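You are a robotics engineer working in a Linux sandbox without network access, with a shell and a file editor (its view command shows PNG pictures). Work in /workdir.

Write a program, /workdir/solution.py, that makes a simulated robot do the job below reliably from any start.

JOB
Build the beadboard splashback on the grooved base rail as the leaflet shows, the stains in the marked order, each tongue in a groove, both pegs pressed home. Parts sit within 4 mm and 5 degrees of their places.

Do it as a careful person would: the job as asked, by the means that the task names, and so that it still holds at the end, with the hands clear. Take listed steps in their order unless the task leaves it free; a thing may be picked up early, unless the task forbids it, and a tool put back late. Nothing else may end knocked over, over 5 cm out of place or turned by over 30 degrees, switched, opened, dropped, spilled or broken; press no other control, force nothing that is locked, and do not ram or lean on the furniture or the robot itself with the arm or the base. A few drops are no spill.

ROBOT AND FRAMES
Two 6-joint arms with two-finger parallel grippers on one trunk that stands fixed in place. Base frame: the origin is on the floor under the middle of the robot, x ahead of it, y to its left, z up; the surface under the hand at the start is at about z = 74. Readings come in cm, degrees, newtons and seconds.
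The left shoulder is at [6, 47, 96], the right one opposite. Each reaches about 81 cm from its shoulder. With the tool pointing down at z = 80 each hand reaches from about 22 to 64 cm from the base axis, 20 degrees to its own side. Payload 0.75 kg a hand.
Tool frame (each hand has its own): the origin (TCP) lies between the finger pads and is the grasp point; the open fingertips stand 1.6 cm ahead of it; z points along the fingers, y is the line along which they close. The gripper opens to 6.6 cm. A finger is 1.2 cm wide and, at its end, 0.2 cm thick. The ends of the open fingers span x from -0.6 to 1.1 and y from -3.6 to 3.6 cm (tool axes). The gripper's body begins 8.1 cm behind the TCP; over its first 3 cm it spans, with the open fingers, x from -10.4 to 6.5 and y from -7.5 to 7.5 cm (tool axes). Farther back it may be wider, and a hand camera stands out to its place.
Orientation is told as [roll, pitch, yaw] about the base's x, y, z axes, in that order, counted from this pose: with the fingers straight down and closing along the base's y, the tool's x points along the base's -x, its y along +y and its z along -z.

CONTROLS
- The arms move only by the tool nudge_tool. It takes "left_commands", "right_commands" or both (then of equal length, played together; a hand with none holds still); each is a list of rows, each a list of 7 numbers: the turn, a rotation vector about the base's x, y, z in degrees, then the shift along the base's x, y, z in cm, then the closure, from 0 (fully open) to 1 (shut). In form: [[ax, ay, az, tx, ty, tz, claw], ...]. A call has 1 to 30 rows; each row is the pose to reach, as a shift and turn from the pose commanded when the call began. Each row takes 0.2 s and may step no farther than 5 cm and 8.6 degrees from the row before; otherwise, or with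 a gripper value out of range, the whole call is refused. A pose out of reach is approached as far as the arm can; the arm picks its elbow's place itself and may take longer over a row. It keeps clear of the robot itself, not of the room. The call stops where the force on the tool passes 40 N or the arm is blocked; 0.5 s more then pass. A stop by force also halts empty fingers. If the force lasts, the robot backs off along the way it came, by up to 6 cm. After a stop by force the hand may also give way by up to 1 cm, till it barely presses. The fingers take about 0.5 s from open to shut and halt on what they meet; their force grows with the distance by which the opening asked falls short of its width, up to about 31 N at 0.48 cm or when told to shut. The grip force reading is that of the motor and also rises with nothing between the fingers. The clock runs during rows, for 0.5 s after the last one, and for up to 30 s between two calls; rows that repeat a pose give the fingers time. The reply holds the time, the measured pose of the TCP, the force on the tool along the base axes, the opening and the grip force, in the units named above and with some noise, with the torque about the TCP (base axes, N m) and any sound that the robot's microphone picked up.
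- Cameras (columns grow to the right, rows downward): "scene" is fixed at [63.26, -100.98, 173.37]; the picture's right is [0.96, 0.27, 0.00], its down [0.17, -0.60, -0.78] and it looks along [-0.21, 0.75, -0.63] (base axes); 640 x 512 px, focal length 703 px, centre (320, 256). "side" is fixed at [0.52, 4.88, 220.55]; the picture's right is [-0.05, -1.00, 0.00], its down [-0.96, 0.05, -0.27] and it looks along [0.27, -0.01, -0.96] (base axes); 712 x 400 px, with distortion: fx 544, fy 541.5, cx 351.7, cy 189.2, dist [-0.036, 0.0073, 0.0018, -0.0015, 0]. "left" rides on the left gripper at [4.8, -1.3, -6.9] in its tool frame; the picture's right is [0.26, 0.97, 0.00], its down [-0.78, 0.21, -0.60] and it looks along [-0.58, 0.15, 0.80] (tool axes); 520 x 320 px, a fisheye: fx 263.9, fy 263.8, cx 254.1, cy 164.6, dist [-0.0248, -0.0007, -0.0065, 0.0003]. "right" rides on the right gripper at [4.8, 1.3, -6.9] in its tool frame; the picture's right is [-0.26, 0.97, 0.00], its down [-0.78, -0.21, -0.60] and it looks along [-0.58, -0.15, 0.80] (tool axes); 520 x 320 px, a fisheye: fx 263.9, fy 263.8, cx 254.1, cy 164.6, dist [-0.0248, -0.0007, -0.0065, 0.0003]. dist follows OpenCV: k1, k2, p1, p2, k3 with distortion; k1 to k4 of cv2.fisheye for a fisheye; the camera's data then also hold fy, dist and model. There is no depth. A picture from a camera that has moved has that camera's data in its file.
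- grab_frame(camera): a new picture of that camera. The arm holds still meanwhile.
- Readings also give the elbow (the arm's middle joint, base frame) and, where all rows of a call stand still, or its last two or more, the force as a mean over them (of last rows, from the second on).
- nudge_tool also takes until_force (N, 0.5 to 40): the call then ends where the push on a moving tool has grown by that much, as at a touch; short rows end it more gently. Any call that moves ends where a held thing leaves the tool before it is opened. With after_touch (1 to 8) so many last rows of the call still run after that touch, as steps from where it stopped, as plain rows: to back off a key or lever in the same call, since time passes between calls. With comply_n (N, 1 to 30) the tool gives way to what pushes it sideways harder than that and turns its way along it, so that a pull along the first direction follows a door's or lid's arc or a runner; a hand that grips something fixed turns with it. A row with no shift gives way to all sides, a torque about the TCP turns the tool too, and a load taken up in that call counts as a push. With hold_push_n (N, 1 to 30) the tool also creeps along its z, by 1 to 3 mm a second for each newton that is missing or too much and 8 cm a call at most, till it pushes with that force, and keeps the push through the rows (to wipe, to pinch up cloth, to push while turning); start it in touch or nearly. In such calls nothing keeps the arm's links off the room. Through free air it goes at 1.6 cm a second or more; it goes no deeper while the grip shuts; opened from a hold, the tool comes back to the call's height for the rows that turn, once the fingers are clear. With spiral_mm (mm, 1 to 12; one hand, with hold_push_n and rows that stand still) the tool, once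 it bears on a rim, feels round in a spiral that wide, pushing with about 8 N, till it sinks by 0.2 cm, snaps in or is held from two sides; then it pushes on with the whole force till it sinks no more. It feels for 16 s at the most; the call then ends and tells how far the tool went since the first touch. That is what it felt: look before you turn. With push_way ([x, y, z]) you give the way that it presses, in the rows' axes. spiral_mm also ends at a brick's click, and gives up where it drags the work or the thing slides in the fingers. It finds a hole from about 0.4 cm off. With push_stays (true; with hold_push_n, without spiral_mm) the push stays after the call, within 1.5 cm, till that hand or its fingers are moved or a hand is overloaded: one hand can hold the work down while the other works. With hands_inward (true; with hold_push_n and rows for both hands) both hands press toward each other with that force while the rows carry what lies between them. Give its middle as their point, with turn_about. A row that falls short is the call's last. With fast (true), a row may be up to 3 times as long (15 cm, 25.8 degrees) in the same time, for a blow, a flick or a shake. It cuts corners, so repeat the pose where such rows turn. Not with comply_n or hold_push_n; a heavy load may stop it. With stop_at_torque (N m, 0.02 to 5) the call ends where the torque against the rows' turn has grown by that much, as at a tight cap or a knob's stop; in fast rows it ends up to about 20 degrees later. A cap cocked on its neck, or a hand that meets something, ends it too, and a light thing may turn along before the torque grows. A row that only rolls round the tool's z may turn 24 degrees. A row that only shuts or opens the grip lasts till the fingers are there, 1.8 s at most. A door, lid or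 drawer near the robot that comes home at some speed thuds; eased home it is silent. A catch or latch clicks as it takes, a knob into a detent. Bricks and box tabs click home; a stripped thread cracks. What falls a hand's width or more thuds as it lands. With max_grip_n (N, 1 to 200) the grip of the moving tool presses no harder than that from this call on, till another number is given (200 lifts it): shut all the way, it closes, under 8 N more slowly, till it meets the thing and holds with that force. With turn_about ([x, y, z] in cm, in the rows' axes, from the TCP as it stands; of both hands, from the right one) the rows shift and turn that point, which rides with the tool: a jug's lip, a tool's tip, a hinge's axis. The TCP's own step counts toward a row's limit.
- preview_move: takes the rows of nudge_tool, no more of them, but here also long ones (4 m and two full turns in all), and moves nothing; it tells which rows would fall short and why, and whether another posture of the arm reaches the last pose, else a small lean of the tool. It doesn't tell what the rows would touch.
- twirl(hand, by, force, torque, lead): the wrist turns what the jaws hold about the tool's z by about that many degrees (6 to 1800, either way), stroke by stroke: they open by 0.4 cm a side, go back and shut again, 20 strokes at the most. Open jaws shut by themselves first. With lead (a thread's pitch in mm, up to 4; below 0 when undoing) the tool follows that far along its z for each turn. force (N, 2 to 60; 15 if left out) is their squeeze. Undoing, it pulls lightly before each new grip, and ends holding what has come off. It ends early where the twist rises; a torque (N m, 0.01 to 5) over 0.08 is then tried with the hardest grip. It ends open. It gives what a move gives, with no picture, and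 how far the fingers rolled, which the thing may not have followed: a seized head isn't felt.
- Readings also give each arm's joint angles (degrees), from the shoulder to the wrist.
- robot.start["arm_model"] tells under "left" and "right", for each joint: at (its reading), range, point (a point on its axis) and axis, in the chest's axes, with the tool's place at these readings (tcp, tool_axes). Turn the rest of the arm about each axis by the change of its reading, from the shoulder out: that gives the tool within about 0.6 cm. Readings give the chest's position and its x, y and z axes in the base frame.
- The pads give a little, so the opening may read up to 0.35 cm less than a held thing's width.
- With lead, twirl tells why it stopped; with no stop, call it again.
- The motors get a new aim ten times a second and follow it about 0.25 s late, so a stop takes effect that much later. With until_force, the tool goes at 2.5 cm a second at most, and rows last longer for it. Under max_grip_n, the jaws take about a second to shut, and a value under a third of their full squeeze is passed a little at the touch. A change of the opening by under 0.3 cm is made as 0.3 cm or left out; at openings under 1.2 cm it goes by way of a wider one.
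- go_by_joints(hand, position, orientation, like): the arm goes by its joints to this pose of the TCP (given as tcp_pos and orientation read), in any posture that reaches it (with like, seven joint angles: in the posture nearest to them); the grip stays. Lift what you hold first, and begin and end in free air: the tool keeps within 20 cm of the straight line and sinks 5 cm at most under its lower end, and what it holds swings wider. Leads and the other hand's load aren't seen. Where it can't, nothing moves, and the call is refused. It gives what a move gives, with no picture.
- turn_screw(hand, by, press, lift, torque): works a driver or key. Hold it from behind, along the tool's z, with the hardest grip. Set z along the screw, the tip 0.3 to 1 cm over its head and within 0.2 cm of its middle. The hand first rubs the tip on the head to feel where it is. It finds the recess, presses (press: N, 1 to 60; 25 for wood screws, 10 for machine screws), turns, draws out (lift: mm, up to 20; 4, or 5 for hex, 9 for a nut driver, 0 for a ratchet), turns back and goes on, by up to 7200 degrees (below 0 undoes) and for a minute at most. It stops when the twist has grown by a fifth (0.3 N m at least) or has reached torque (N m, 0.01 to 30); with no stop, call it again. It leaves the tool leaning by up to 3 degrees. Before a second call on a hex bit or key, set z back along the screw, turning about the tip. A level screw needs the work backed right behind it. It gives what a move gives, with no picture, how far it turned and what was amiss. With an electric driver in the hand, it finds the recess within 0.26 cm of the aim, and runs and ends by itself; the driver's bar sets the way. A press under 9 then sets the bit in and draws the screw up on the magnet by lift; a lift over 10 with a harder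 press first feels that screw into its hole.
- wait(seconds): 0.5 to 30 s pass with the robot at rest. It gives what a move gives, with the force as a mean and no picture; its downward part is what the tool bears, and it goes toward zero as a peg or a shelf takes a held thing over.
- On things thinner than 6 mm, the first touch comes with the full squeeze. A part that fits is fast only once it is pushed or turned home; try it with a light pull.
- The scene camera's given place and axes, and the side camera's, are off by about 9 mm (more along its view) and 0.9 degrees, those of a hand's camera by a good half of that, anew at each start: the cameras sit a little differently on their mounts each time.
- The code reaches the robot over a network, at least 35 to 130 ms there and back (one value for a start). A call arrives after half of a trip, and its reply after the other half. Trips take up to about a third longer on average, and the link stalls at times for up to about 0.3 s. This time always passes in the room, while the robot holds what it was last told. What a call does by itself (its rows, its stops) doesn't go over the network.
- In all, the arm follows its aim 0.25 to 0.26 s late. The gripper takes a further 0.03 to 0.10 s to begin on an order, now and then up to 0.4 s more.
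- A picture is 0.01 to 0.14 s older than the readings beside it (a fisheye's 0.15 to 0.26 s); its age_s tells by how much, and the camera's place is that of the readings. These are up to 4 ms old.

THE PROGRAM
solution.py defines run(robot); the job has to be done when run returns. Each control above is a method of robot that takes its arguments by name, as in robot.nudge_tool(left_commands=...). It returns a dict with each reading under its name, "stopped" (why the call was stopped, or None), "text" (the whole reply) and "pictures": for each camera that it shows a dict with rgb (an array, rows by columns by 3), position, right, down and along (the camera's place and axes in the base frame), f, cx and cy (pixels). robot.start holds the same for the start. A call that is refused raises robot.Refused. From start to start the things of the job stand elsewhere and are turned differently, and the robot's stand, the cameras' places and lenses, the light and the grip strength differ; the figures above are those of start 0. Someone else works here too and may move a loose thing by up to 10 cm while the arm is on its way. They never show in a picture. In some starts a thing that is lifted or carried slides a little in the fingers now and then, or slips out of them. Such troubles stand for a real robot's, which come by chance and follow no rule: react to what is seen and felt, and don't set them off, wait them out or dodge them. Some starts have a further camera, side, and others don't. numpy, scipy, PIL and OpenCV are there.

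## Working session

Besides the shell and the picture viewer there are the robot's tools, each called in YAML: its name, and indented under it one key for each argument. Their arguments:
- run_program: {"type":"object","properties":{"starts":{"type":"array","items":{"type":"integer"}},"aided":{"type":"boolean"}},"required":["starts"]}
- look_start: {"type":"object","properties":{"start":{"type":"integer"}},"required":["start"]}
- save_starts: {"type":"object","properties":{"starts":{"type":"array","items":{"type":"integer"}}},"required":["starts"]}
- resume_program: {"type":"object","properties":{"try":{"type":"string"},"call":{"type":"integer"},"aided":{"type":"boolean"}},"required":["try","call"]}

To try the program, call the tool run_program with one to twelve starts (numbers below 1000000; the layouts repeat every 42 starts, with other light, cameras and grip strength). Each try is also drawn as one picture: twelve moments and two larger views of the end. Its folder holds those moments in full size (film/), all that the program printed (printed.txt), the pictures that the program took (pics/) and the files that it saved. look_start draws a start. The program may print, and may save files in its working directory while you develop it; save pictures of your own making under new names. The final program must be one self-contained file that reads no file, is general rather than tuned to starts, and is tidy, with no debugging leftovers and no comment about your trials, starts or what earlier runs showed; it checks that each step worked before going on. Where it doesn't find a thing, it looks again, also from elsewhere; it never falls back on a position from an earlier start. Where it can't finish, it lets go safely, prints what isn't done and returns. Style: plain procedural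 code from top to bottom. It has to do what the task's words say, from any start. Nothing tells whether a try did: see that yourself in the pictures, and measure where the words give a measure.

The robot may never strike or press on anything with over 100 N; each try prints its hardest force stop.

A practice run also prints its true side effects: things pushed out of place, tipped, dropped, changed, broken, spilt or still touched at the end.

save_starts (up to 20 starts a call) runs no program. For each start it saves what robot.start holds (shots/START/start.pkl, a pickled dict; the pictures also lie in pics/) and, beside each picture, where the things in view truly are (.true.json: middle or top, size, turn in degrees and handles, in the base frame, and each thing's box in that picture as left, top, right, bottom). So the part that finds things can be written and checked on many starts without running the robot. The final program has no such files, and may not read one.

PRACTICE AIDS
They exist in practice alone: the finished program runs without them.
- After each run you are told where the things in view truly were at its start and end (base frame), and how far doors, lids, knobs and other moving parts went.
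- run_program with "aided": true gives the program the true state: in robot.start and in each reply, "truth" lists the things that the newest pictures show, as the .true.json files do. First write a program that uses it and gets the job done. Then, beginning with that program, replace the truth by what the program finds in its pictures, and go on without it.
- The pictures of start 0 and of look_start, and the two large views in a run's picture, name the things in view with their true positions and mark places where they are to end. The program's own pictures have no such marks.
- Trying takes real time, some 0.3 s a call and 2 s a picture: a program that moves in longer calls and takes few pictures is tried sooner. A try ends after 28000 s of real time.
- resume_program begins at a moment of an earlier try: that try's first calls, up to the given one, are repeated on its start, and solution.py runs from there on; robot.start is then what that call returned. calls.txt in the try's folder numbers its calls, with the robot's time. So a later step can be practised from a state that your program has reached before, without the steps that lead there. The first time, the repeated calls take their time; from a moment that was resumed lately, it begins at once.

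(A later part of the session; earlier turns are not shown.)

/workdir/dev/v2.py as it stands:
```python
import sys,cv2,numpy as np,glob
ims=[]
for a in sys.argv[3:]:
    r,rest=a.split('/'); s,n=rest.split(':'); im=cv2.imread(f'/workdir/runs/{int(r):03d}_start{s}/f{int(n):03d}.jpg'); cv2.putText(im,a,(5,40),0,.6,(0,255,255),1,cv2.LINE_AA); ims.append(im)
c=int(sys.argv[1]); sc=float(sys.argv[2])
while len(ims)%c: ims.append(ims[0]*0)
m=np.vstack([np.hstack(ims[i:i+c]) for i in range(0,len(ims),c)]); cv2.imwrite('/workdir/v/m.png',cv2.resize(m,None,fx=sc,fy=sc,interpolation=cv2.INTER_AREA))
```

run_program:
  starts: [383,386,388,390,393,396,399,402,407,411,415,418]

```text
start 383: the program ran to its end; ended at 1739 s after 696 calls; force stops 0; side effects: none; picture: runs/041_start383/film.png
truly, at the start (base frame, cm): bare pine board middle [51.6, 38.1, 82.5], turned -90.0 degrees; honey pine board middle [34.8, -30.5, 82.5], turned -90.0 degrees; bare pine board middle [57.2, -30.5, 82.5], turned -90.0 degrees; honey pine board middle [34.8, 40.5, 82.5], turned -90.0 degrees; walnut pine board middle [46.0, 40.5, 82.5], turned -90.0 degrees; walnut pine board middle [51.6, -32.9, 82.5], turned -90.0 degrees; honey pine board middle [40.4, -32.9, 82.5], turned -90.0 degrees; bare pine board middle [40.4, 38.1, 82.5], turned -90.0 degrees; honey pine board middle [57.2, 40.5, 82.5], turned -90.0 degrees; bare pine board middle [46.0, -30.5, 82.5], turned -90.0 degrees; tongued post middle [31.7, 22.6, 75.3], turned -171.0 degrees; grooved post middle [32.8, -10.2, 75.3], turned -3.0 degrees; cap rail middle [41.4, 5.9, 75.1], turned -94.0 degrees; locking peg middle [62.3, 13.6, 74.8], turned -26.0 degrees; locking peg middle [60.0, -22.1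, 74.8], turned -1.0 degrees
truly, at the end (base frame, cm): bare pine board middle [54.5, 14.9, 84.6], turned -90.0 degrees; honey pine board middle [54.5, 10.5, 84.6], turned -90.0 degrees; bare pine board middle [54.5, -15.9, 84.6], turned -90.0 degrees; honey pine board middle [54.5, 19.3, 84.6], turned -90.0 degrees; walnut pine board middle [54.5, 6.1, 84.6], turned -90.0 degrees; walnut pine board middle [54.5, 1.7, 84.6], turned -90.0 degrees; honey pine board middle [54.5, -2.7, 84.6], turned -90.0 degrees; bare pine board middle [54.5, 23.7, 84.6], turned -90.0 degrees; honey pine board middle [54.5, -11.5, 84.6], turned -90.0 degrees; bare pine board middle [54.5, -7.1, 84.6], turned -90.0 degrees; tongued post middle [54.5, 27.7, 83.8], turned -90.0 degrees; grooved post middle [54.5, -19.9, 83.8], turned -90.0 degrees; cap rail middle [54.5, 4.0, 92.7], turned -90.0 degrees; locking peg middle [54.5, 28.0, 93.1], turned 151.0 degrees; locking peg middle [54.5, -19.9, 93.1], turned 27.0 degrees
The splashback is built.
['833s the board slipped out of the fingers']

start 386: the program ran to its end; ended at 2446 s after 962 calls; force stops 0; side effects: none; picture: runs/041_start386/film.png
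truly, at the start (base frame, cm): bare pine board middle [51.6, 38.1, 82.5], turned -90.0 degrees; honey pine board middle [34.8, -30.5, 82.5], turned -90.0 degrees; bare pine board middle [57.2, -30.5, 82.5], turned -90.0 degrees; honey pine board middle [34.8, 40.5, 82.5], turned -90.0 degrees; walnut pine board middle [46.0, 40.5, 82.5], turned -90.0 degrees; walnut pine board middle [51.6, -32.9, 82.5], turned -90.0 degrees; honey pine board middle [40.4, -32.9, 82.5], turned -90.0 degrees; bare pine board middle [40.4, 38.1, 82.5], turned -90.0 degrees; honey pine board middle [57.2, 40.5, 82.5], turned -90.0 degrees; bare pine board middle [46.0, -30.5, 82.5], turned -90.0 degrees; tongued post middle [31.2, 20.1, 75.3], turned -173.0 degrees; grooved post middle [34.2, -11.2, 75.3], turned 9.0 degrees; cap rail middle [43.1, 2.6, 75.1], turned -86.0 degrees; locking peg middle [67.6, 8.7, 74.8], turned 178.0 degrees; locking peg middle [58.2, 0.9, 74.8], turned 124.0 degrees
truly, at the end (base frame, cm): bare pine board middle [54.5, 14.9, 84.6], turned -90.0 degrees; honey pine board middle [54.5, 10.5, 84.6], turned -90.0 degrees; bare pine board middle [54.5, -15.9, 84.6], turned -90.0 degrees; honey pine board middle [54.5, 19.3, 84.6], turned -90.0 degrees; walnut pine board middle [54.5, 6.1, 84.6], turned -90.0 degrees; walnut pine board middle [54.5, 1.7, 84.6], turned -90.0 degrees; honey pine board middle [54.5, -2.7, 84.6], turned -90.0 degrees; bare pine board middle [54.5, 23.7, 84.6], turned -90.0 degrees; honey pine board middle [54.5, -11.5, 84.6], turned -90.0 degrees; bare pine board middle [54.5, -7.1, 84.6], turned -90.0 degrees; tongued post middle [54.5, 27.7, 83.8], turned -90.0 degrees; grooved post middle [54.5, -19.9, 83.8], turned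 -90.0 degrees; cap rail middle [54.5, 4.0, 92.7], turned -90.0 degrees; locking peg middle [54.5, 27.9, 93.1], turned 74.0 degrees; locking peg middle [54.5, -19.9, 93.1], turned -152.0 degrees
The splashback is built.
['2036s the grooved post is no longer where it was']

start 388: the program ran to its end; ended at 1764 s after 710 calls; force stops 0; side effects: none; picture: runs/041_start388/film.png
truly, at the start (base frame, cm): bare pine board middle [51.6, 23.1, 82.5], turned -90.0 degrees; honey pine board middle [34.8, -45.5, 82.5], turned -90.0 degrees; bare pine board middle [57.2, -45.5, 82.5], turned -90.0 degrees; honey pine board middle [34.8, 25.5, 82.5], turned -90.0 degrees; walnut pine board middle [46.0, 25.5, 82.5], turned -90.0 degrees; walnut pine board middle [51.6, -47.9, 82.5], turned -90.0 degrees; honey pine board middle [40.4, -47.9, 82.5], turned -90.0 degrees; bare pine board middle [40.4, 23.1, 82.5], turned -90.0 degrees; honey pine board middle [57.2, 25.5, 82.5], turned -90.0 degrees; bare pine board middle [46.0, -45.5, 82.5], turned -90.0 degrees; tongued post middle [32.1, 5.0, 75.3], turned 176.0 degrees; grooved post middle [35.0, -25.6, 75.3], turned 5.0 degrees; cap rail middle [44.0, -12.9, 75.1], turned -86.0 degrees; locking peg middle [63.4, -5.3, 74.8], turned -38.0 degrees; locking peg middle [35.8, -40.2, 74.8], turned -171.0 degrees
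truly, at the end (base frame, cm): bare pine board middle [54.5, -0.1, 84.6], turned -90.0 degrees; honey pine board middle [54.5, -4.5, 84.6], turned -90.0 degrees; bare pine board middle [54.5, -30.9, 84.6], turned -90.0 degrees; honey pine board middle [54.5, 4.3, 84.6], turned -90.0 degrees; walnut pine board middle [54.5, -8.9, 84.6], turned -90.0 degrees; walnut pine board middle [54.5, -13.3, 84.6], turned -90.0 degrees; honey pine board middle [54.5, -17.7, 84.6], turned -90.0 degrees; bare pine board middle [54.5, 8.7, 84.6], turned -90.0 degrees; honey pine board middle [54.5, -26.5, 84.6], turned -90.0 degrees; bare pine board middle [54.5, -22.1, 84.6], turned -90.0 degrees; tongued post middle [54.5, 12.7, 83.8], turned -90.0 degrees; grooved post middle [54.5, -34.9, 83.8], turned -90.0 degrees; cap rail middle [54.5, -11.0, 92.7], turned -90.0 degrees; locking peg middle [54.5, 12.9, 93.1], turned 55.0 degrees; locking peg middle [54.5, -34.9, 93.1], turned 176.0 degrees
The splashback is built.
[]

start 390: the program ran to its end; ended at 1340 s after 463 calls; force stops 1, the hardest at 48 N; side effects: none; picture: runs/041_start390/film.png
truly, at the start (base frame, cm): bare pine board middle [51.6, 43.1, 82.5], turned -90.0 degrees; honey pine board middle [34.8, -25.5, 82.5], turned -90.0 degrees; bare pine board middle [57.2, -25.5, 82.5], turned -90.0 degrees; honey pine board middle [34.8, 45.5, 82.5], turned -90.0 degrees; walnut pine board middle [46.0, 45.5, 82.5], turned -90.0 degrees; walnut pine board middle [51.6, -27.9, 82.5], turned -90.0 degrees; honey pine board middle [40.4, -27.9, 82.5], turned -90.0 degrees; bare pine board middle [40.4, 43.1, 82.5], turned -90.0 degrees; honey pine board middle [57.2, 45.5,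 82.5], turned -90.0 degrees; bare pine board middle [46.0, -25.5, 82.5], turned -90.0 degrees; tongued post middle [31.1, 28.8, 75.3], turned 175.0 degrees; grooved post middle [33.5, -7.1, 75.3], turned 0.0 degrees; cap rail middle [41.0, 7.9, 75.1], turned -87.0 degrees; locking peg middle [48.3, 11.5, 74.8], turned 137.0 degrees; locking peg middle [28.9, -5.3, 74.8], turned 158.0 degrees
truly, at the end (base frame, cm): bare pine board middle [54.5, 19.9, 84.6], turned -90.0 degrees; honey pine board middle [54.5, 15.5, 84.6], turned -90.0 degrees; bare pine board middle [57.2, -25.5, 82.5], turned -90.0 degrees; honey pine board middle [54.5, 24.3, 84.6], turned -90.0 degrees; walnut pine board middle [54.5, 11.1, 84.6], turned -90.0 degrees; walnut pine board middle [54.5, 6.7, 84.6], turned -90.0 degrees; honey pine board middle [54.5, 2.3, 84.6], turned -90.0 degrees; bare pine board middle [54.5, 28.7, 84.6], turned -90.0 degrees; honey pine board middle [62.9, -3.1, 74.6], turned -170.0 degrees; bare pine board middle [54.5, -2.2, 84.6], turned -90.0 degrees; tongued post middle [54.5, 32.7, 83.8], turned -90.0 degrees; grooved post middle [33.5, -7.1, 75.3], turned 0.0 degrees; cap rail middle [41.0, 7.9, 75.1], turned -87.0 degrees; locking peg middle [48.3, 11.5, 74.8], turned 137.0 degrees; locking peg middle [28.9, -5.3, 74.8], turned 158.0 degrees
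Not done: board 9, board 10, right post, cap, left peg, right peg (the board is no longer where it was).
['952s the board slipped out of the fingers', '1009s the board is no longer where it was', '1048s the board is no longer where it was', '1088s the board is no longer where it was', '1130s the board is no longer where it was', '1170s the board is no longer where it was', '1211s the board is no longer where it was', '1252s the board is no longer where it was', '1293s the board is no longer where it was', '1333s the board is no longer where it was', '1333s the board is no longer where it was']

start 393: the program ran to its end; ended at 1724 s after 665 calls; force stops 0; side effects: none; picture: runs/041_start393/film.png
truly, at the start (base frame, cm): bare pine board middle [46.6, 23.1, 82.5], turned -90.0 degrees; honey pine board middle [29.8, -45.5, 82.5], turned -90.0 degrees; bare pine board middle [52.2, -45.5, 82.5], turned -90.0 degrees; honey pine board middle [29.8, 25.5, 82.5], turned -90.0 degrees; walnut pine board middle [41.0, 25.5, 82.5], turned -90.0 degrees; walnut pine board middle [46.6, -47.9, 82.5], turned -90.0 degrees; honey pine board middle [35.4, -47.9, 82.5], turned -90.0 degrees; bare pine board middle [35.4, 23.1, 82.5], turned -90.0 degrees; honey pine board middle [52.2, 25.5, 82.5], turned -90.0 degrees; bare pine board middle [41.0, -45.5, 82.5], turned -90.0 degrees; tongued post middle [38.6, -0.4, 75.3], turned 172.0 degrees; grooved post middle [30.2, -26.3, 75.3], turned 8.0 degrees; cap rail middle [63.6, -25.0, 75.1], turned -85.0 degrees; locking peg middle [37.7, -32.7, 74.8], turned 104.0 degrees; locking peg middle [39.2, -16.1, 74.8], turned -82.0 degrees
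truly, at the end (base frame, cm): bare pine board middle [49.5, -0.1, 84.6], turned -90.0 degrees; honey pine board middle [49.5, -4.5, 84.6], turned -90.0 degrees; bare pine board middle [49.5, -30.9, 84.6], turned -90.0 degrees; honey pine board middle [49.5, 4.3, 84.6], turned -90.0 degrees; walnut pine board middle [49.5, -8.9, 84.6], turned -90.0 degrees; walnut pine board middle [49.5, -13.3, 84.6], turned -90.0 degrees; honey pine board middle [49.5, -17.7, 84.6], turned -90.0 degrees; bare pine board middle [49.5, 8.7, 84.6], turned -90.0 degrees; honey pine board middle [49.5, -26.5, 84.6], turned -90.0 degrees; bare pine board middle [49.5, -22.1, 84.6], turned -90.0 degrees; tongued post middle [49.5, 12.7, 83.8], turned -90.0 degrees; grooved post middle [49.5, -34.9, 83.8], turned -89.0 degrees; cap rail middle [49.5, -11.0, 92.7], turned -90.0 degrees; locking peg middle [49.5, -34.9, 93.1], turned 154.0 degrees; locking peg middle [49.5, 13.0, 93.2], turned 103.0 degrees
The splashback is built.
[]

start 396: the program ran to its end; ended at 1699 s after 713 calls; force stops 0; side effects: none; picture: runs/041_start396/film.png
truly, at the start (base frame, cm): bare pine board middle [51.6, 38.1, 82.5], turned -90.0 degrees; honey pine board middle [34.8, -30.5, 82.5], turned -90.0 degrees; bare pine board middle [57.2, -30.5, 82.5], turned -90.0 degrees; honey pine board middle [34.8, 40.5, 82.5], turned -90.0 degrees; walnut pine board middle [46.0, 40.5, 82.5], turned -90.0 degrees; walnut pine board middle [51.6, -32.9, 82.5], turned -90.0 degrees; honey pine board middle [40.4, -32.9, 82.5], turned -90.0 degrees; bare pine board middle [40.4, 38.1, 82.5], turned -90.0 degrees; honey pine board middle [57.2, 40.5, 82.5], turned -90.0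 degrees; bare pine board middle [46.0, -30.5, 82.5], turned -90.0 degrees; tongued post middle [33.0, 25.7, 75.3], turned -168.0 degrees; grooved post middle [34.3, -13.1, 75.3], turned 0.0 degrees; cap rail middle [42.9, 5.2, 75.1], turned -86.0 degrees; locking peg middle [50.3, -6.2, 74.8], turned -152.0 degrees; locking peg middle [28.0, -7.5, 74.8], turned 111.0 degrees; leaflet middle [73.7, -8.9, 87.3], turned -82.0 degrees
truly, at the end (base frame, cm): bare pine board middle [54.5, 14.9, 84.6], turned -90.0 degrees; honey pine board middle [54.5, 10.5, 84.6], turned -90.0 degrees; bare pine board middle [54.5, -15.9, 84.6], turned -90.0 degrees; honey pine board middle [54.5, 19.3, 84.6], turned -90.0 degrees; walnut pine board middle [54.5, 6.1, 84.6], turned -90.0 degrees; walnut pine board middle [54.5, 1.7, 84.6], turned -90.0 degrees; honey pine board middle [54.5, -2.7, 84.6], turned -90.0 degrees; bare pine board middle [54.5, 23.7, 84.6], turned -90.0 degrees; honey pine board middle [54.5, -11.5, 84.6], turned -90.0 degrees; bare pine board middle [54.5, -7.1, 84.6], turned -90.0 degrees; tongued post middle [54.5, 27.7, 83.8], turned -90.0 degrees; grooved post middle [54.5, -19.9, 83.8], turned -90.0 degrees; cap rail middle [54.5, 4.0, 92.7], turned -90.0 degrees; locking peg middle [54.5, 28.0, 93.1], turned 88.0 degrees; locking peg middle [54.5, -19.9, 93.1], turned -115.0 degrees
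The splashback is built.
['962s the board slipped out of the fingers', '1114s the board does not go in', '1166s the arm did not get where it was sent']

start 399: the program ran to its end; ended at 1626 s after 664 calls; force stops 0; side effects: none; picture: runs/041_start399/film.png
truly, at the start (base frame, cm): bare pine board middle [51.6, 23.1, 82.5], turned -90.0 degrees; honey pine board middle [34.8, -45.5, 82.5], turned -90.0 degrees; bare pine board middle [57.2, -45.5, 82.5], turned -90.0 degrees; honey pine board middle [34.8, 25.5, 82.5], turned -90.0 degrees; walnut pine board middle [46.0, 25.5, 82.5], turned -90.0 degrees; walnut pine board middle [51.6, -47.9, 82.5], turned -90.0 degrees; honey pine board middle [40.4, -47.9, 82.5], turned -90.0 degrees; bare pine board middle [40.4, 23.1, 82.5], turned -90.0 degrees; honey pine board middle [57.2, 25.5, 82.5], turned -90.0 degrees; bare pine board middle [46.0, -45.5, 82.5], turned -90.0 degrees; tongued post middle [35.6, 5.9, 75.3], turned 175.0 degrees; grooved post middle [31.7, -31.4, 75.3], turned 10.0 degrees; cap rail middle [43.9, -10.6, 75.1], turned -92.0 degrees; locking peg middle [37.5, -9.7, 74.8], turned 128.0 degrees; locking peg middle [62.5, -33.9, 74.8], turned 111.0 degrees
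truly, at the end (base frame, cm): bare pine board middle [54.5, -0.1, 84.6], turned -90.0 degrees; honey pine board middle [54.5, -4.5, 84.6], turned -90.0 degrees; bare pine board middle [54.5, -30.9, 84.6], turned -90.0 degrees; honey pine board middle [54.5, 4.3, 84.6], turned -90.0 degrees; walnut pine board middle [54.5, -8.9, 84.6], turned -90.0 degrees; walnut pine board middle [54.5, -13.3, 84.6], turned -90.0 degrees; honey pine board middle [54.5, -17.7, 84.6], turned -90.0 degrees; bare pine board middle [54.5, 8.7, 84.6], turned -90.0 degrees; honey pine board middle [54.5, -26.5, 84.6], turned -90.0 degrees; bare pine board middle [54.5, -22.1, 84.6], turned -90.0 degrees; tongued post middle [54.5, 12.7, 83.8], turned -90.0 degrees; grooved post middle [54.5, -34.9, 83.8], turned -90.0 degrees; cap rail middle [54.5, -11.0, 92.7], turned -90.0 degrees; locking peg middle [54.5, 13.0, 93.1], turned 66.0 degrees; locking peg middle [54.5, -34.9, 93.1], turned 117.0 degrees
The splashback is built.
['264s the arm did not get where it was sent']

start 402: the program ran to its end; ended at 1747 s after 733 calls; force stops 4, the hardest at 60 N; side effects: none; picture: runs/041_start402/film.png
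truly, at the start (base frame, cm): bare pine board middle [56.6, 38.1, 82.5], turned -90.0 degrees; honey pine board middle [39.8, -30.5, 82.5], turned -90.0 degrees; bare pine board middle [62.2, -30.5, 82.5], turned -90.0 degrees; honey pine board middle [39.8, 40.5, 82.5], turned -90.0 degrees; walnut pine board middle [51.0, 40.5, 82.5], turned -90.0 degrees; walnut pine board middle [56.6, -32.9, 82.5], turned -90.0 degrees; honey pine board middle [45.4, -32.9, 82.5], turned -90.0 degrees; bare pine board middle [45.4, 38.1, 82.5], turned -90.0 degrees; honey pine board middle [62.2, 40.5, 82.5], turned -90.0 degrees; bare pine board middle [51.0, -30.5, 82.5], turned -90.0 degrees; tongued post middle [36.7, 21.1, 75.3], turned -180.0 degrees; grooved post middle [36.7, -15.1, 75.3], turned -14.0 degrees; cap rail middle [46.9, 5.6, 75.1], turned -94.0 degrees; locking peg middle [67.0, 16.1, 74.8], turned -107.0 degrees; locking peg middle [53.3, -12.9, 74.8], turned 177.0 degrees
truly, at the end (base frame, cm): bare pine board middle [59.5, 14.8, 84.6], turned -90.0 degrees; honey pine board middle [59.5, 10.4, 84.6], turned -90.0 degrees; bare pine board middle [59.5, -16.0, 84.6], turned -90.0 degrees; honey pine board middle [59.5, 19.3, 84.6], turned -90.0 degrees; walnut pine board middle [59.5, 6.0, 84.6], turned -90.0 degrees; walnut pine board middle [59.5, 1.6, 84.6], turned -90.0 degrees; honey pine board middle [59.5, -2.8, 84.6], turned -90.0 degrees; bare pine board middle [59.5, 23.7, 84.6], turned -90.0 degrees; honey pine board middle [59.5, -11.6, 84.6], turned -90.0 degrees; bare pine board middle [59.5, -7.2, 84.6], turned -90.0 degrees; tongued post middle [59.5, 27.7, 83.8], turned -90.0 degrees; grooved post middle [59.5, -19.9, 83.8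], turned -90.0 degrees; cap rail middle [59.5, 4.0, 92.7], turned -90.0 degrees; locking peg middle [59.5, 27.9, 93.1], turned 6.0 degrees
The splashback is built.
['951s a board jams in the slot']

start 407: the program ran to its end; ended at 1646 s after 679 calls; force stops 0; side effects: none; picture: runs/041_start407/film.png
truly, at the start (base frame, cm): bare pine board middle [46.6, 28.1, 82.5], turned -90.0 degrees; honey pine board middle [29.8, -40.5, 82.5], turned -90.0 degrees; bare pine board middle [52.2, -40.5, 82.5], turned -90.0 degrees; honey pine board middle [29.8, 30.5, 82.5], turned -90.0 degrees; walnut pine board middle [41.0, 30.5, 82.5], turned -90.0 degrees; walnut pine board middle [46.6, -42.9, 82.5], turned -90.0 degrees; honey pine board middle [35.4, -42.9, 82.5], turned -90.0 degrees; bare pine board middle [35.4, 28.1, 82.5], turned -90.0 degrees; honey pine board middle [52.2, 30.5, 82.5], turned -90.0 degrees; bare pine board middle [41.0, -40.5, 82.5], turned -90.0 degrees; tongued post middle [27.1, 9.7, 75.3], turned 180.0 degrees; grooved post middle [27.5, -23.5, 75.3], turned 0.0 degrees; cap rail middle [35.8, -4.0, 75.1], turned -85.0 degrees; locking peg middle [43.8, 0.5, 74.8], turned 142.0 degrees; locking peg middle [60.5, -13.0, 74.8], turned 159.0 degrees
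truly, at the end (base frame, cm): bare pine board middle [49.5, 4.9, 84.6], turned -90.0 degrees; honey pine board middle [49.5, 0.5, 84.6], turned -90.0 degrees; bare pine board middle [49.5, -25.9, 84.6], turned -90.0 degrees; honey pine board middle [49.5, 9.3, 84.6], turned -90.0 degrees; walnut pine board middle [49.5, -3.9, 84.6], turned -90.0 degrees; walnut pine board middle [49.5, -8.3, 84.6], turned -90.0 degrees; honey pine board middle [49.5, -12.7, 84.6], turned -90.0 degrees; bare pine board middle [49.5, 13.7, 84.6], turned -90.0 degrees; honey pine board middle [49.5, -21.5, 84.6], turned -90.0 degrees; bare pine board middle [49.5, -17.1, 84.6], turned -90.0 degrees; tongued post middle [49.5, 17.8, 83.8], turned -90.0 degrees; grooved post middle [49.5, -29.9, 83.8], turned -90.0 degrees; cap rail middle [49.5, -6.0, 92.7], turned -90.0 degrees; locking peg middle [49.5, 18.0, 93.1], turned 102.0 degrees; locking peg middle [49.5, -29.9, 93.1], turned -135.0 degrees
The splashback is built.
['195s the fingers missed the peg']

start 411: the program ran to its end; ended at 1654 s after 664 calls; force stops 0; side effects: none; picture: runs/041_start411/film.png
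truly, at the start (base frame, cm): bare pine board middle [51.6, 33.1, 82.5], turned -90.0 degrees; honey pine board middle [34.8, -35.5, 82.5], turned -90.0 degrees; bare pine board middle [57.2, -35.5, 82.5], turned -90.0 degrees; honey pine board middle [34.8, 35.5, 82.5], turned -90.0 degrees; walnut pine board middle [46.0, 35.5, 82.5], turned -90.0 degrees; walnut pine board middle [51.6, -37.9, 82.5], turned -90.0 degrees; honey pine board middle [40.4, -37.9, 82.5], turned -90.0 degrees; bare pine board middle [40.4, 33.1, 82.5], turned -90.0 degrees; honey pine board middle [57.2, 35.5, 82.5], turned -90.0 degrees; bare pine board middle [46.0, -35.5, 82.5], turned -90.0 degrees; tongued post middle [33.2, 15.5, 75.3], turned 180.0 degrees; grooved post middle [32.4, -21.3, 75.3], turned -1.0 degrees; cap rail middle [46.1, 1.9, 75.1], turned 95.0 degrees; locking peg middle [63.7, -12.4, 74.8], turned -107.0 degrees; locking peg middle [38.1, -27.8, 74.8], turned -130.0 degrees
truly, at the end (base frame, cm): bare pine board middle [54.5, 9.9, 84.6], turned -90.0 degrees; honey pine board middle [54.5, 5.5, 84.6], turned -90.0 degrees; bare pine board middle [54.5, -20.9, 84.6], turned -90.0 degrees; honey pine board middle [54.5, 14.3, 84.6], turned -90.0 degrees; walnut pine board middle [54.5, 1.1, 84.6], turned -90.0 degrees; walnut pine board middle [54.5, -3.3, 84.6], turned -90.0 degrees; honey pine board middle [54.5, -7.7, 84.6], turned -90.0 degrees; bare pine board middle [54.5, 18.7, 84.6], turned -90.0 degrees; honey pine board middle [54.5, -16.5, 84.6], turned -90.0 degrees; bare pine board middle [54.5, -12.1, 84.6], turned -90.0 degrees; tongued post middle [54.5, 22.7, 83.8], turned -90.0 degrees; grooved post middle [54.5, -24.9, 83.8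], turned -90.0 degrees; cap rail middle [54.5, -1.0, 92.7], turned 90.0 degrees; locking peg middle [54.5, 23.0, 93.1], turned -29.0 degrees; locking peg middle [54.5, -24.9, 93.1], turned -101.0 degrees
The splashback is built.
[]

start 415: the program ran to its end; ended at 1592 s after 642 calls; force stops 0; side effects: none; picture: runs/041_start415/film.png
truly, at the start (base frame, cm): bare pine board middle [51.6, 38.1, 82.5], turned -90.0 degrees; honey pine board middle [34.8, -30.5, 82.5], turned -90.0 degrees; bare pine board middle [57.2, -30.5, 82.5], turned -90.0 degrees; honey pine board middle [34.8, 40.5, 82.5], turned -90.0 degrees; walnut pine board middle [46.0, 40.5, 82.5], turned -90.0 degrees; walnut pine board middle [51.6, -32.9, 82.5], turned -90.0 degrees; honey pine board middle [40.4, -32.9, 82.5], turned -90.0 degrees; bare pine board middle [40.4, 38.1, 82.5], turned -90.0 degrees; honey pine board middle [57.2, 40.5, 82.5], turned -90.0 degrees; bare pine board middle [46.0, -30.5, 82.5], turned -90.0 degrees; tongued post middle [32.3, 20.9, 75.3], turned 171.0 degrees; grooved post middle [34.2, -16.3, 75.3], turned 10.0 degrees; cap rail middle [43.8, 3.1, 75.1], turned -88.0 degrees; locking peg middle [46.3, 32.5, 74.8], turned 0.0 degrees; locking peg middle [37.7, -3.6, 74.8], turned 62.0 degrees; leaflet middle [74.6, 12.3, 87.3], turned -82.0 degrees
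truly, at the end (base frame, cm): bare pine board middle [54.5, 14.9, 84.6], turned -90.0 degrees; honey pine board middle [54.5, 10.5, 84.6], turned -90.0 degrees; bare pine board middle [54.5, -15.9, 84.6], turned -90.0 degrees; honey pine board middle [54.5, 19.3, 84.6], turned -90.0 degrees; walnut pine board middle [54.5, 6.1, 84.6], turned -90.0 degrees; walnut pine board middle [54.5, 1.7, 84.6], turned -90.0 degrees; honey pine board middle [54.5, -2.7, 84.6], turned -90.0 degrees; bare pine board middle [54.5, 23.7, 84.6], turned -90.0 degrees; honey pine board middle [54.5, -11.5, 84.6], turned -90.0 degrees; bare pine board middle [54.5, -7.1, 84.6], turned -90.0 degrees; tongued post middle [54.5, 27.7, 83.8], turned -90.0 degrees; grooved post middle [54.5, -19.9, 83.8], turned -90.0 degrees; cap rail middle [54.5, 4.0, 92.7], turned -90.0 degrees; locking peg middle [54.5, 28.0, 93.1], turned 112.0 degrees; locking peg middle [54.5, -19.9, 93.1], turned -116.0 degrees
The splashback is built.
['1384s the fingers missed the peg']

start 418: the program ran to its end; ended at 1641 s after 684 calls; force stops 0; side effects: none; picture: runs/041_start418/film.png
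truly, at the start (base frame, cm): bare pine board middle [51.6, 38.1, 82.5], turned -90.0 degrees; honey pine board middle [34.8, -30.5, 82.5], turned -90.0 degrees; bare pine board middle [57.2, -30.5, 82.5], turned -90.0 degrees; honey pine board middle [34.8, 40.5, 82.5], turned -90.0 degrees; walnut pine board middle [46.0, 40.5, 82.5], turned -90.0 degrees; walnut pine board middle [51.6, -32.9, 82.5], turned -90.0 degrees; honey pine board middle [40.4, -32.9, 82.5], turned -90.0 degrees; bare pine board middle [40.4, 38.1, 82.5], turned -90.0 degrees; honey pine board middle [57.2, 40.5, 82.5], turned -90.0 degrees; bare pine board middle [46.0, -30.5, 82.5], turned -90.0 degrees; tongued post middle [30.3, 23.8, 75.3], turned 177.0 degrees; grooved post middle [31.1, -14.5, 75.3], turned 7.0 degrees; cap rail middle [40.2, 4.4, 75.1], turned -87.0 degrees; locking peg middle [47.4, 28.0, 74.8], turned -169.0 degrees; locking peg middle [47.7, 0.5, 74.8], turned -41.0 degrees
truly, at the end (base frame, cm): bare pine board middle [54.5, 14.9, 84.6], turned -90.0 degrees; honey pine board middle [54.5, 10.5, 84.6], turned -90.0 degrees; bare pine board middle [54.5, -15.9, 84.6], turned -90.0 degrees; honey pine board middle [54.5, 19.3, 84.6], turned -90.0 degrees; walnut pine board middle [54.5, 6.1, 84.6], turned -90.0 degrees; walnut pine board middle [54.5, 1.7, 84.6], turned -90.0 degrees; honey pine board middle [54.5, -2.7, 84.6], turned -90.0 degrees; bare pine board middle [54.5, 23.7, 84.6], turned -90.0 degrees; honey pine board middle [54.5, -11.5, 84.6], turned -90.0 degrees; bare pine board middle [54.5, -7.1, 84.6], turned -90.0 degrees; tongued post middle [54.5, 27.7, 83.8], turned -90.0 degrees; grooved post middle [54.5, -19.9, 83.8], turned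 -90.0 degrees; cap rail middle [54.5, 4.0, 92.7], turned -90.0 degrees; locking peg middle [54.5, 27.9, 93.1], turned -121.0 degrees; locking peg middle [54.5, -19.9, 93.1], turned -171.0 degrees
The splashback is built.
['1384s the cap does not sit down on the posts']
```

```bash
cd /workdir; cp dev/final_040.py solution.py; grep -n "STOP" runs/041_start*/log.txt | cut -c1-250; grep -n -B14 -A42 "slipped" runs/041_start390/log.txt | cut -c1-200 | head -80; tail -12 runs/041_start402/log.txt | cut -c1-200
```

```text
runs/041_start383/log.txt:148:[833s c318] STOP ['pick_up'] stopped in row 6 (left hand): the held thing left the tool; the commanded pose is now the measured o [[16.0, -4.0, 0.0, 144.0, -138.0, 24.0, -27.0]]
runs/041_start390/log.txt:131:[714s c274] STOP ['set_board', 'push_board', 'rub_in', 'rub_in'] stopped in row 19 (right hand): the force on the tool passed its limit at 48 N (the readings are fro [[53.0, 59.0, 0.0, 65.0, -102.0, 25.0, 9.0]]
runs/041_start390/log.txt:174:[952s c364] STOP ['hold_over', 'carry_to', 'travel'] stopped in row 20 (right hand): the held thing left the tool; the commanded pose is now the measured [[18.0, -8.0, 0.0, 85.0, 0.0, 85.0, -0.0], [54.0, 43.0, 0.0, 92.0,
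runs/041_start396/log.txt:179:[962s c367] STOP ['hold_over', 'carry_to', 'travel'] stopped in row 22 (right hand): the held thing left the tool; the commanded pose is now the measured [[18.0, -8.0, 0.0, 85.0, 0.0, 85.0, 0.0], [44.0, 21.0, 0.0, 96.0, 
runs/041_start402/log.txt:164:[849s c340] STOP ['set_board', 'push_board', 'rub_in', 'rub_in'] stopped in row 12 (right hand): the force on the tool passed its limit at 48 N (the readings are fro [[48.0, 64.0, 0.0, 54.0, -89.0, 18.0, 81.0]]
runs/041_start402/log.txt:185:[948s c378] STOP ['come_up', 'come_up'] stopped in row 18 (right hand): the force on the tool passed its limit at 49 N (the readings are fro [[43.0, 49.0, 0.0, 85.0, -108.0, 29.0, 102.0]]
runs/041_start402/log.txt:186:[949s c379] STOP ['come_up', 'come_up'] stopped in row 3 (right hand): the force on the tool passed its limit at 60 N (the readings are from [[43.0, 49.0, 0.0, 85.0, -108.0, 30.0, 103.0]]
runs/041_start402/log.txt:208:[1051s c414] STOP ['set_board', 'push_board', 'rub_in', 'rub_in'] stopped in row 19 (right hand): the force on the tool passed its limit at 57 N (the readings are fro [[47.0, 56.0, 0.0, 69.0, -89.0, 32.0, 114.0]]
161-[847s c330]   rub 0.6491517802170299 8.637220940600065
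162-[866s c336] fit board panel [69] 0.93 L67 [ 0.06  0.   -0.03  0.   -0.14 -0.  ]
163-[866s c336]   wood board bare 0.93 0.99 4809
164-[866s c336] inspect board [ 0.06 -0.03  0.14]
165-[866s c336] saved s15
166-[866s c336] > set_board board/honey@[-36.5   2.7   8.5] 8
167-[882s c339] > pick_up left board/honey@[-36.5   2.7   8.5] .
168-[891s c343] fit board rack [70] 0.72 L63 [ 0.11 -0.01  0.   -0.05  0.13 -0.04]
169-[896s c346]   shut [ 0.06  0.04  0.1  -0.19  0.13 -0.1 ] [1.09]
170-[898s c347] > hand_over left . .
171-[919s c352] fit board hand [71, 72] 0.97 L172 [ 0.07 -0.02  0.21 -0.38  0.25 -0.4 ]
172-[929s c356] fit board hand [73] 0.96 L94 [-0.05 -0.05 -0.11 -0.29  0.01  0.35]
173-[934s c359]   shut [-0.04 -0.07 -0.18 -0.28  0.38  0.06] [4.74]
174-[952s c364] STOP ['hold_over', 'carry_to', 'travel'] stopped in row 20 (right hand): the held thing left the tool; the commanded pose is now the measured [[18.0, -8.0, 0.0, 85.0, 0.0, 85.0, -0.0],
175:[952s c364]   !! set_board Setback the board slipped out of the fingers ['set_board:1878', 'lower_in:1751', 'hold_over:1740', 'carry_to:1709', 'travel:862', 'glide:2702', 'glide:841', 'send:819']
176-[952s c364] > recover
177-[956s c366] > search board/honey@[21.2 -0.  15.7]
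178-[967s c371] fit board panel [74, 75] 0.08 L190 [-0.5  -0.03 -0.    0.2  -0.87 -0.  ]
179-[967s c371] fit board panel [76, 77] 0.09 L187 [-0.58 -0.07  0.3   0.52 -0.07 -0.01]
180-[967s c371]   wood board honey 0.00 0.25 17867
181-[988s c378] find board/honey@[12.   8.4  0.6] True [ 0.02 -1.    0.01] [78]
182-[988s c378] > settle_groove board/honey@[12.   8.4  0.6]
183-[1009s c381] fit board table [79] 0.42 L144 [ 0.74  0.02  0.    0.03 -0.28  0.  ]
184-[1009s c381] fit board table [80] 0.42 L144 [ 0.74  0.02  0.    0.03 -0.27 -0.  ]
185-[1009s c381]   !! settle_groove Setback the board is no longer where it was ['settle_groove:2352', 'look_closely:2342', 'confirm:1555']
186-[1009s c381] > recover
187-[1009s c381] > search board/honey@[11.9  9.1  0.6]
188-[1026s c388] find board/honey@[12.   8.4  0.6] True [-0. -1.  0.] [81]
189-[1026s c388] > settle_groove board/honey@[12.   8.4  0.6]
190-[1048s c391] fit board table [82] 0.42 L144 [ 0.7   0.   -0.04  0.    0.18  0.  ]
191-[1048s c391] fit board table [83] 0.41 L144 [ 0.71  0.   -0.04  0.    0.2   0.  ]
192-[1048s c391]   !! settle_groove Setback the board is no longer where it was ['settle_groove:2352', 'look_closely:2342', 'confirm:1555']
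193-[1048s c391] > recover
194-[1048s c391] > search board/honey@[11.9  9.1  0.6]
195-[1065s c398] find board/honey@[12.   8.4  0.6] True [-0. -1.  0.] [84]
196-[1065s c398] > settle_groove board/honey@[12.   8.4  0.6]
197-[1088s c401] fit board table [85] 0.41 L144 [ 0.69  0.   -0.    0.    0.14  0.  ]
198-[1088s c401] fit board table [86] 0.41 L144 [ 0.7   0.   -0.01  0.    0.13  0.  ]
199-[1088s c401]   !! settle_groove Setback the board is no longer where it was ['settle_groove:2352', 'look_closely:2342', 'confirm:1555']
200-[1088s c401] > recover
201-[1088s c401] > search board/honey@[11.9  9.1  0.6]
202-[1105s c408] find board/honey@[12.   8.4  0.6] True [-0. -1.  0.] [87]
203-[1105s c408] > settle_groove board/honey@[12.   8.4  0.6]
204-[1130s c411] fit board table [88] 0.40 L145 [ 0.7   0.   -0.02 -0.    0.26  0.  ]
205-[1130s c411] fit board table [89] 0.39 L145 [ 0.71 -0.   -0.03 -0.    0.23  0.  ]
206-[1130s c411]   !! settle_groove Setback the board is no longer where it was ['settle_groove:2352', 'look_closely:2342', 'confirm:1555']
207-[1130s c411] > recover
208-[1130s c411] > search board/honey@[11.9  9.1  0.6]
209-[1147s c418] find board/honey@[12.   8.4  0.6] True [-0. -1.  0.] [90]
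210-[1147s c418] > settle_groove board/honey@[12.   8.4  0.6]
211-[1170s c421] fit board table [91] 0.39 L144 [ 0.69  0.   -0.03 -0.    0.13  0.  ]
212-[1170s c421] fit board table [92] 0.39 L145 [ 0.69 -0.   -0.02 -0.01  0.15 -0.  ]
213-[1170s c421]   !! settle_groove Setback the board is no longer where it was ['settle_groove:2352', 'look_closely:2342', 'confirm:1555']
214-[1170s c421] > recover
215-[1170s c421] > search board/honey@[11.9  9.1  0.6]
216-[1188s c428] find board/honey@[12.   8.4  0.6] True [-0.  1. -0.] [93]
217-[1188s c428] > settle_groove board/honey@[12.   8.4  0.6]
[1712s c718]   follow False [ 0.15 -0.04  0.36  0.06 -0.24 -0.15] [ 0.6 -0.1  5.8]
[1715s c720] > press_down peg@[23.8 -0.2 20.6] . 22
[1726s c724]   come_up right 0.72 [4.7 2.9 9.1]
[1727s c725]   press [-0.49  0.14  0.79 -0.54  0.94  0.27] [-6.8 -4.4  9.4]
[1730s c726]   press [-0.46  0.2  -0.06 -0.56  1.14  0.02] [-2.6 -1.  15.2]
[1731s c727]   press [-0.48  0.24 -0.11 -0.66  0.94  0.12] [10.4  7.3 28.5]
[1732s c728]   press [-0.49  0.25 -0.11 -0.66  0.95  0.12] [ 9.8  7.  27.4]
[1741s c732] fit peg panel [242] 0.98 L19 [-0.11 -0.01  0.01  0.1  -0.12  0.01]
[1741s c732]   wood peg None 0.98 1.00 892
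[1741s c732] inspect peg [0.11 0.01 0.16]
[1741s c732] > free_hands
[1747s c733] end cpu 157.94199172199998 rss 346
```

View /workdir/runs/041_start390/film.png

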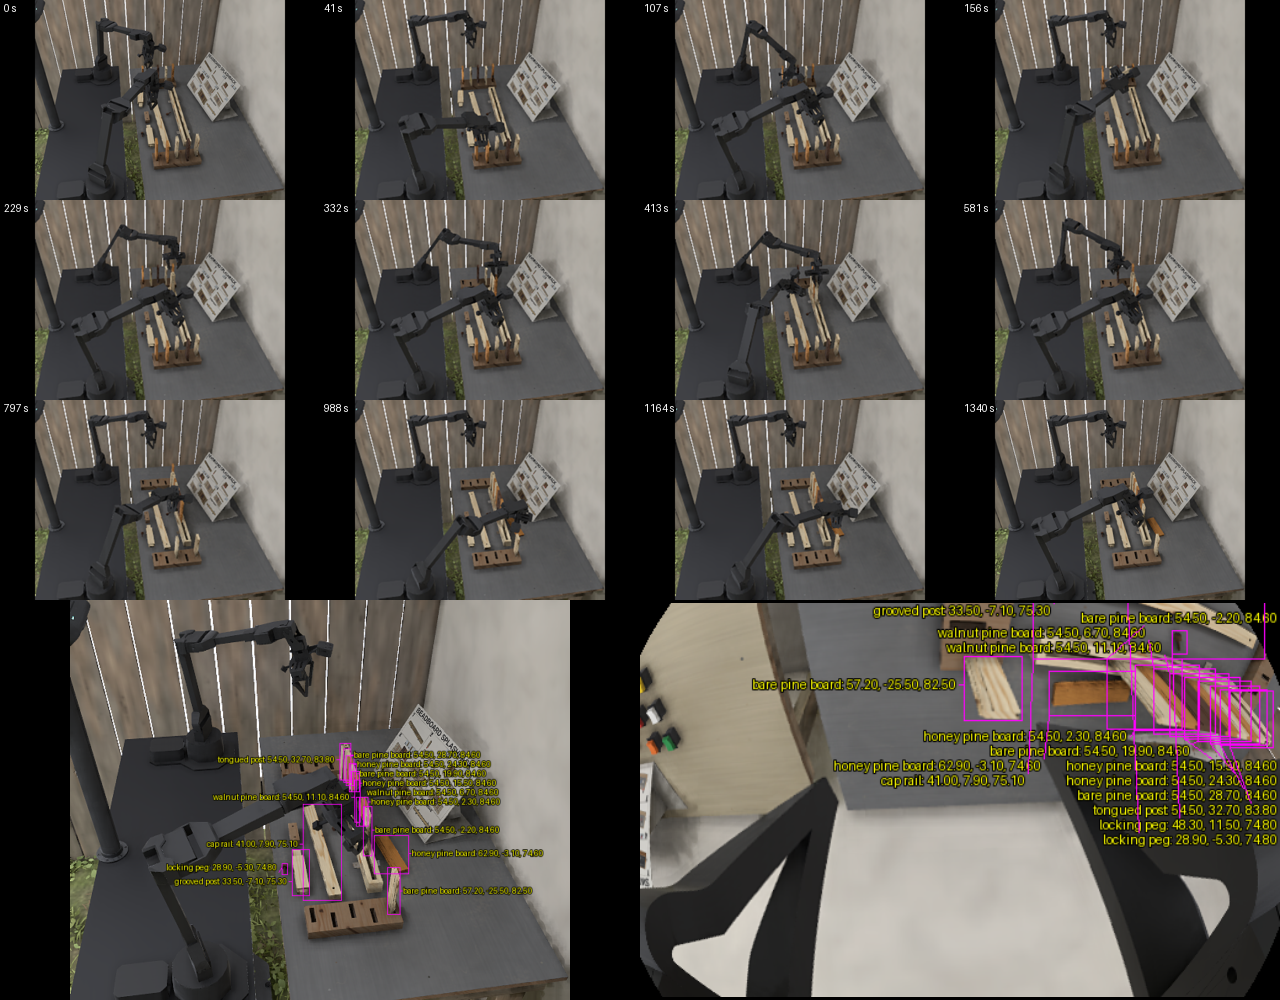

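```bash
cd /workdir; python3 dev/v2.py 2 0.8 41/390:78 41/390:79 41/390:82 41/402:242; ls runs/041_start390/*.pkl | tail -4; sed -n 178,190p runs/041_start402/log.txt | cut -c1-200; grep -n -B8 -A3 "no longer" runs/041_start386/log.txt | cut -c1-180
```

```text
runs/041_start390/search093.pkl
runs/041_start390/search096.pkl
runs/041_start390/search099.pkl
runs/041_start390/search102.pkl
[892s c355] > pick_up right board/walnut@[36.9 -2.9  8.5] .
[898s c358] fit board rack [106] 0.94 L53 [-0.11  0.08 -0.    0.31 -0.12 -1.99]
[902s c361]   shut [-0.01 -0.01 -0.02 -0.08  0.28 -0.18] [1.09]
[913s c366] fit board hand [107, 108] 0.92 L137 [ 0.13  0.07  0.05  0.22 -0.18  0.96]
[920s c370]   follow True [-0.05  0.17  0.2   0.07 -0.16 -0.05] [4.6 0.9 4.5]
[920s c371] fit board hand [109] 0.99 L68 [ 0.02  0.12 -0.07  0.73 -0.6   0.91]
[923s c373] > push_board board/walnut@[17.2  0.1 10.6] . 2.4 0.5
[948s c378] STOP ['come_up', 'come_up'] stopped in row 18 (right hand): the force on the tool passed its limit at 49 N (the readings are fro [[43.0, 49.0, 0.0, 85.0, -108.0, 29.0, 102.0]]
[949s c379] STOP ['come_up', 'come_up'] stopped in row 3 (right hand): the force on the tool passed its limit at 60 N (the readings are from [[43.0, 49.0, 0.0, 85.0, -108.0, 30.0, 103.0]]
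[949s c379]   come_up right 9.87 [-8.9 -2.9  5.9]
[951s c380]   !! push_board Setback a board jams in the slot ['push_board:1866']
[951s c380] > recover
[959s c382] > set_board board/walnut@[13.   0.  10.6] 5
282-[1999s c744]   rub 1.023139083719765 1.4510881569154153
283-[2018s c750] fit board panel [151] 0.91 L71 [ 0.06  0.03  0.   -0.18 -0.09  0.  ]
284-[2018s c750]   wood board bare 0.91 1.00 9162
285-[2018s c750] inspect board [0.06 0.   0.2 ]
286-[2018s c750] saved s17
287-[2018s c750] > stand_post grooved post@[ 15.2 -20.3   1.3] 1
288-[2031s c752] > pick_up left grooved post@[ 15.2 -20.3   1.3] .
289-[2036s c755] GONE grooved post@[ 15.2 -20.3   1.3] 152
290:[2036s c755]   !! pick_up Setback the grooved post is no longer where it was ['pick_up:1634', 'close_on:1583', 'confirm:1555']
291-[2036s c755] > recover
292-[2036s c755] > search grooved post@[ 15.2 -20.3   1.3]
293-[2060s c762] find grooved post@[ 19.1 -25.    1.3] True [-0.  1. -0.] [153]
```

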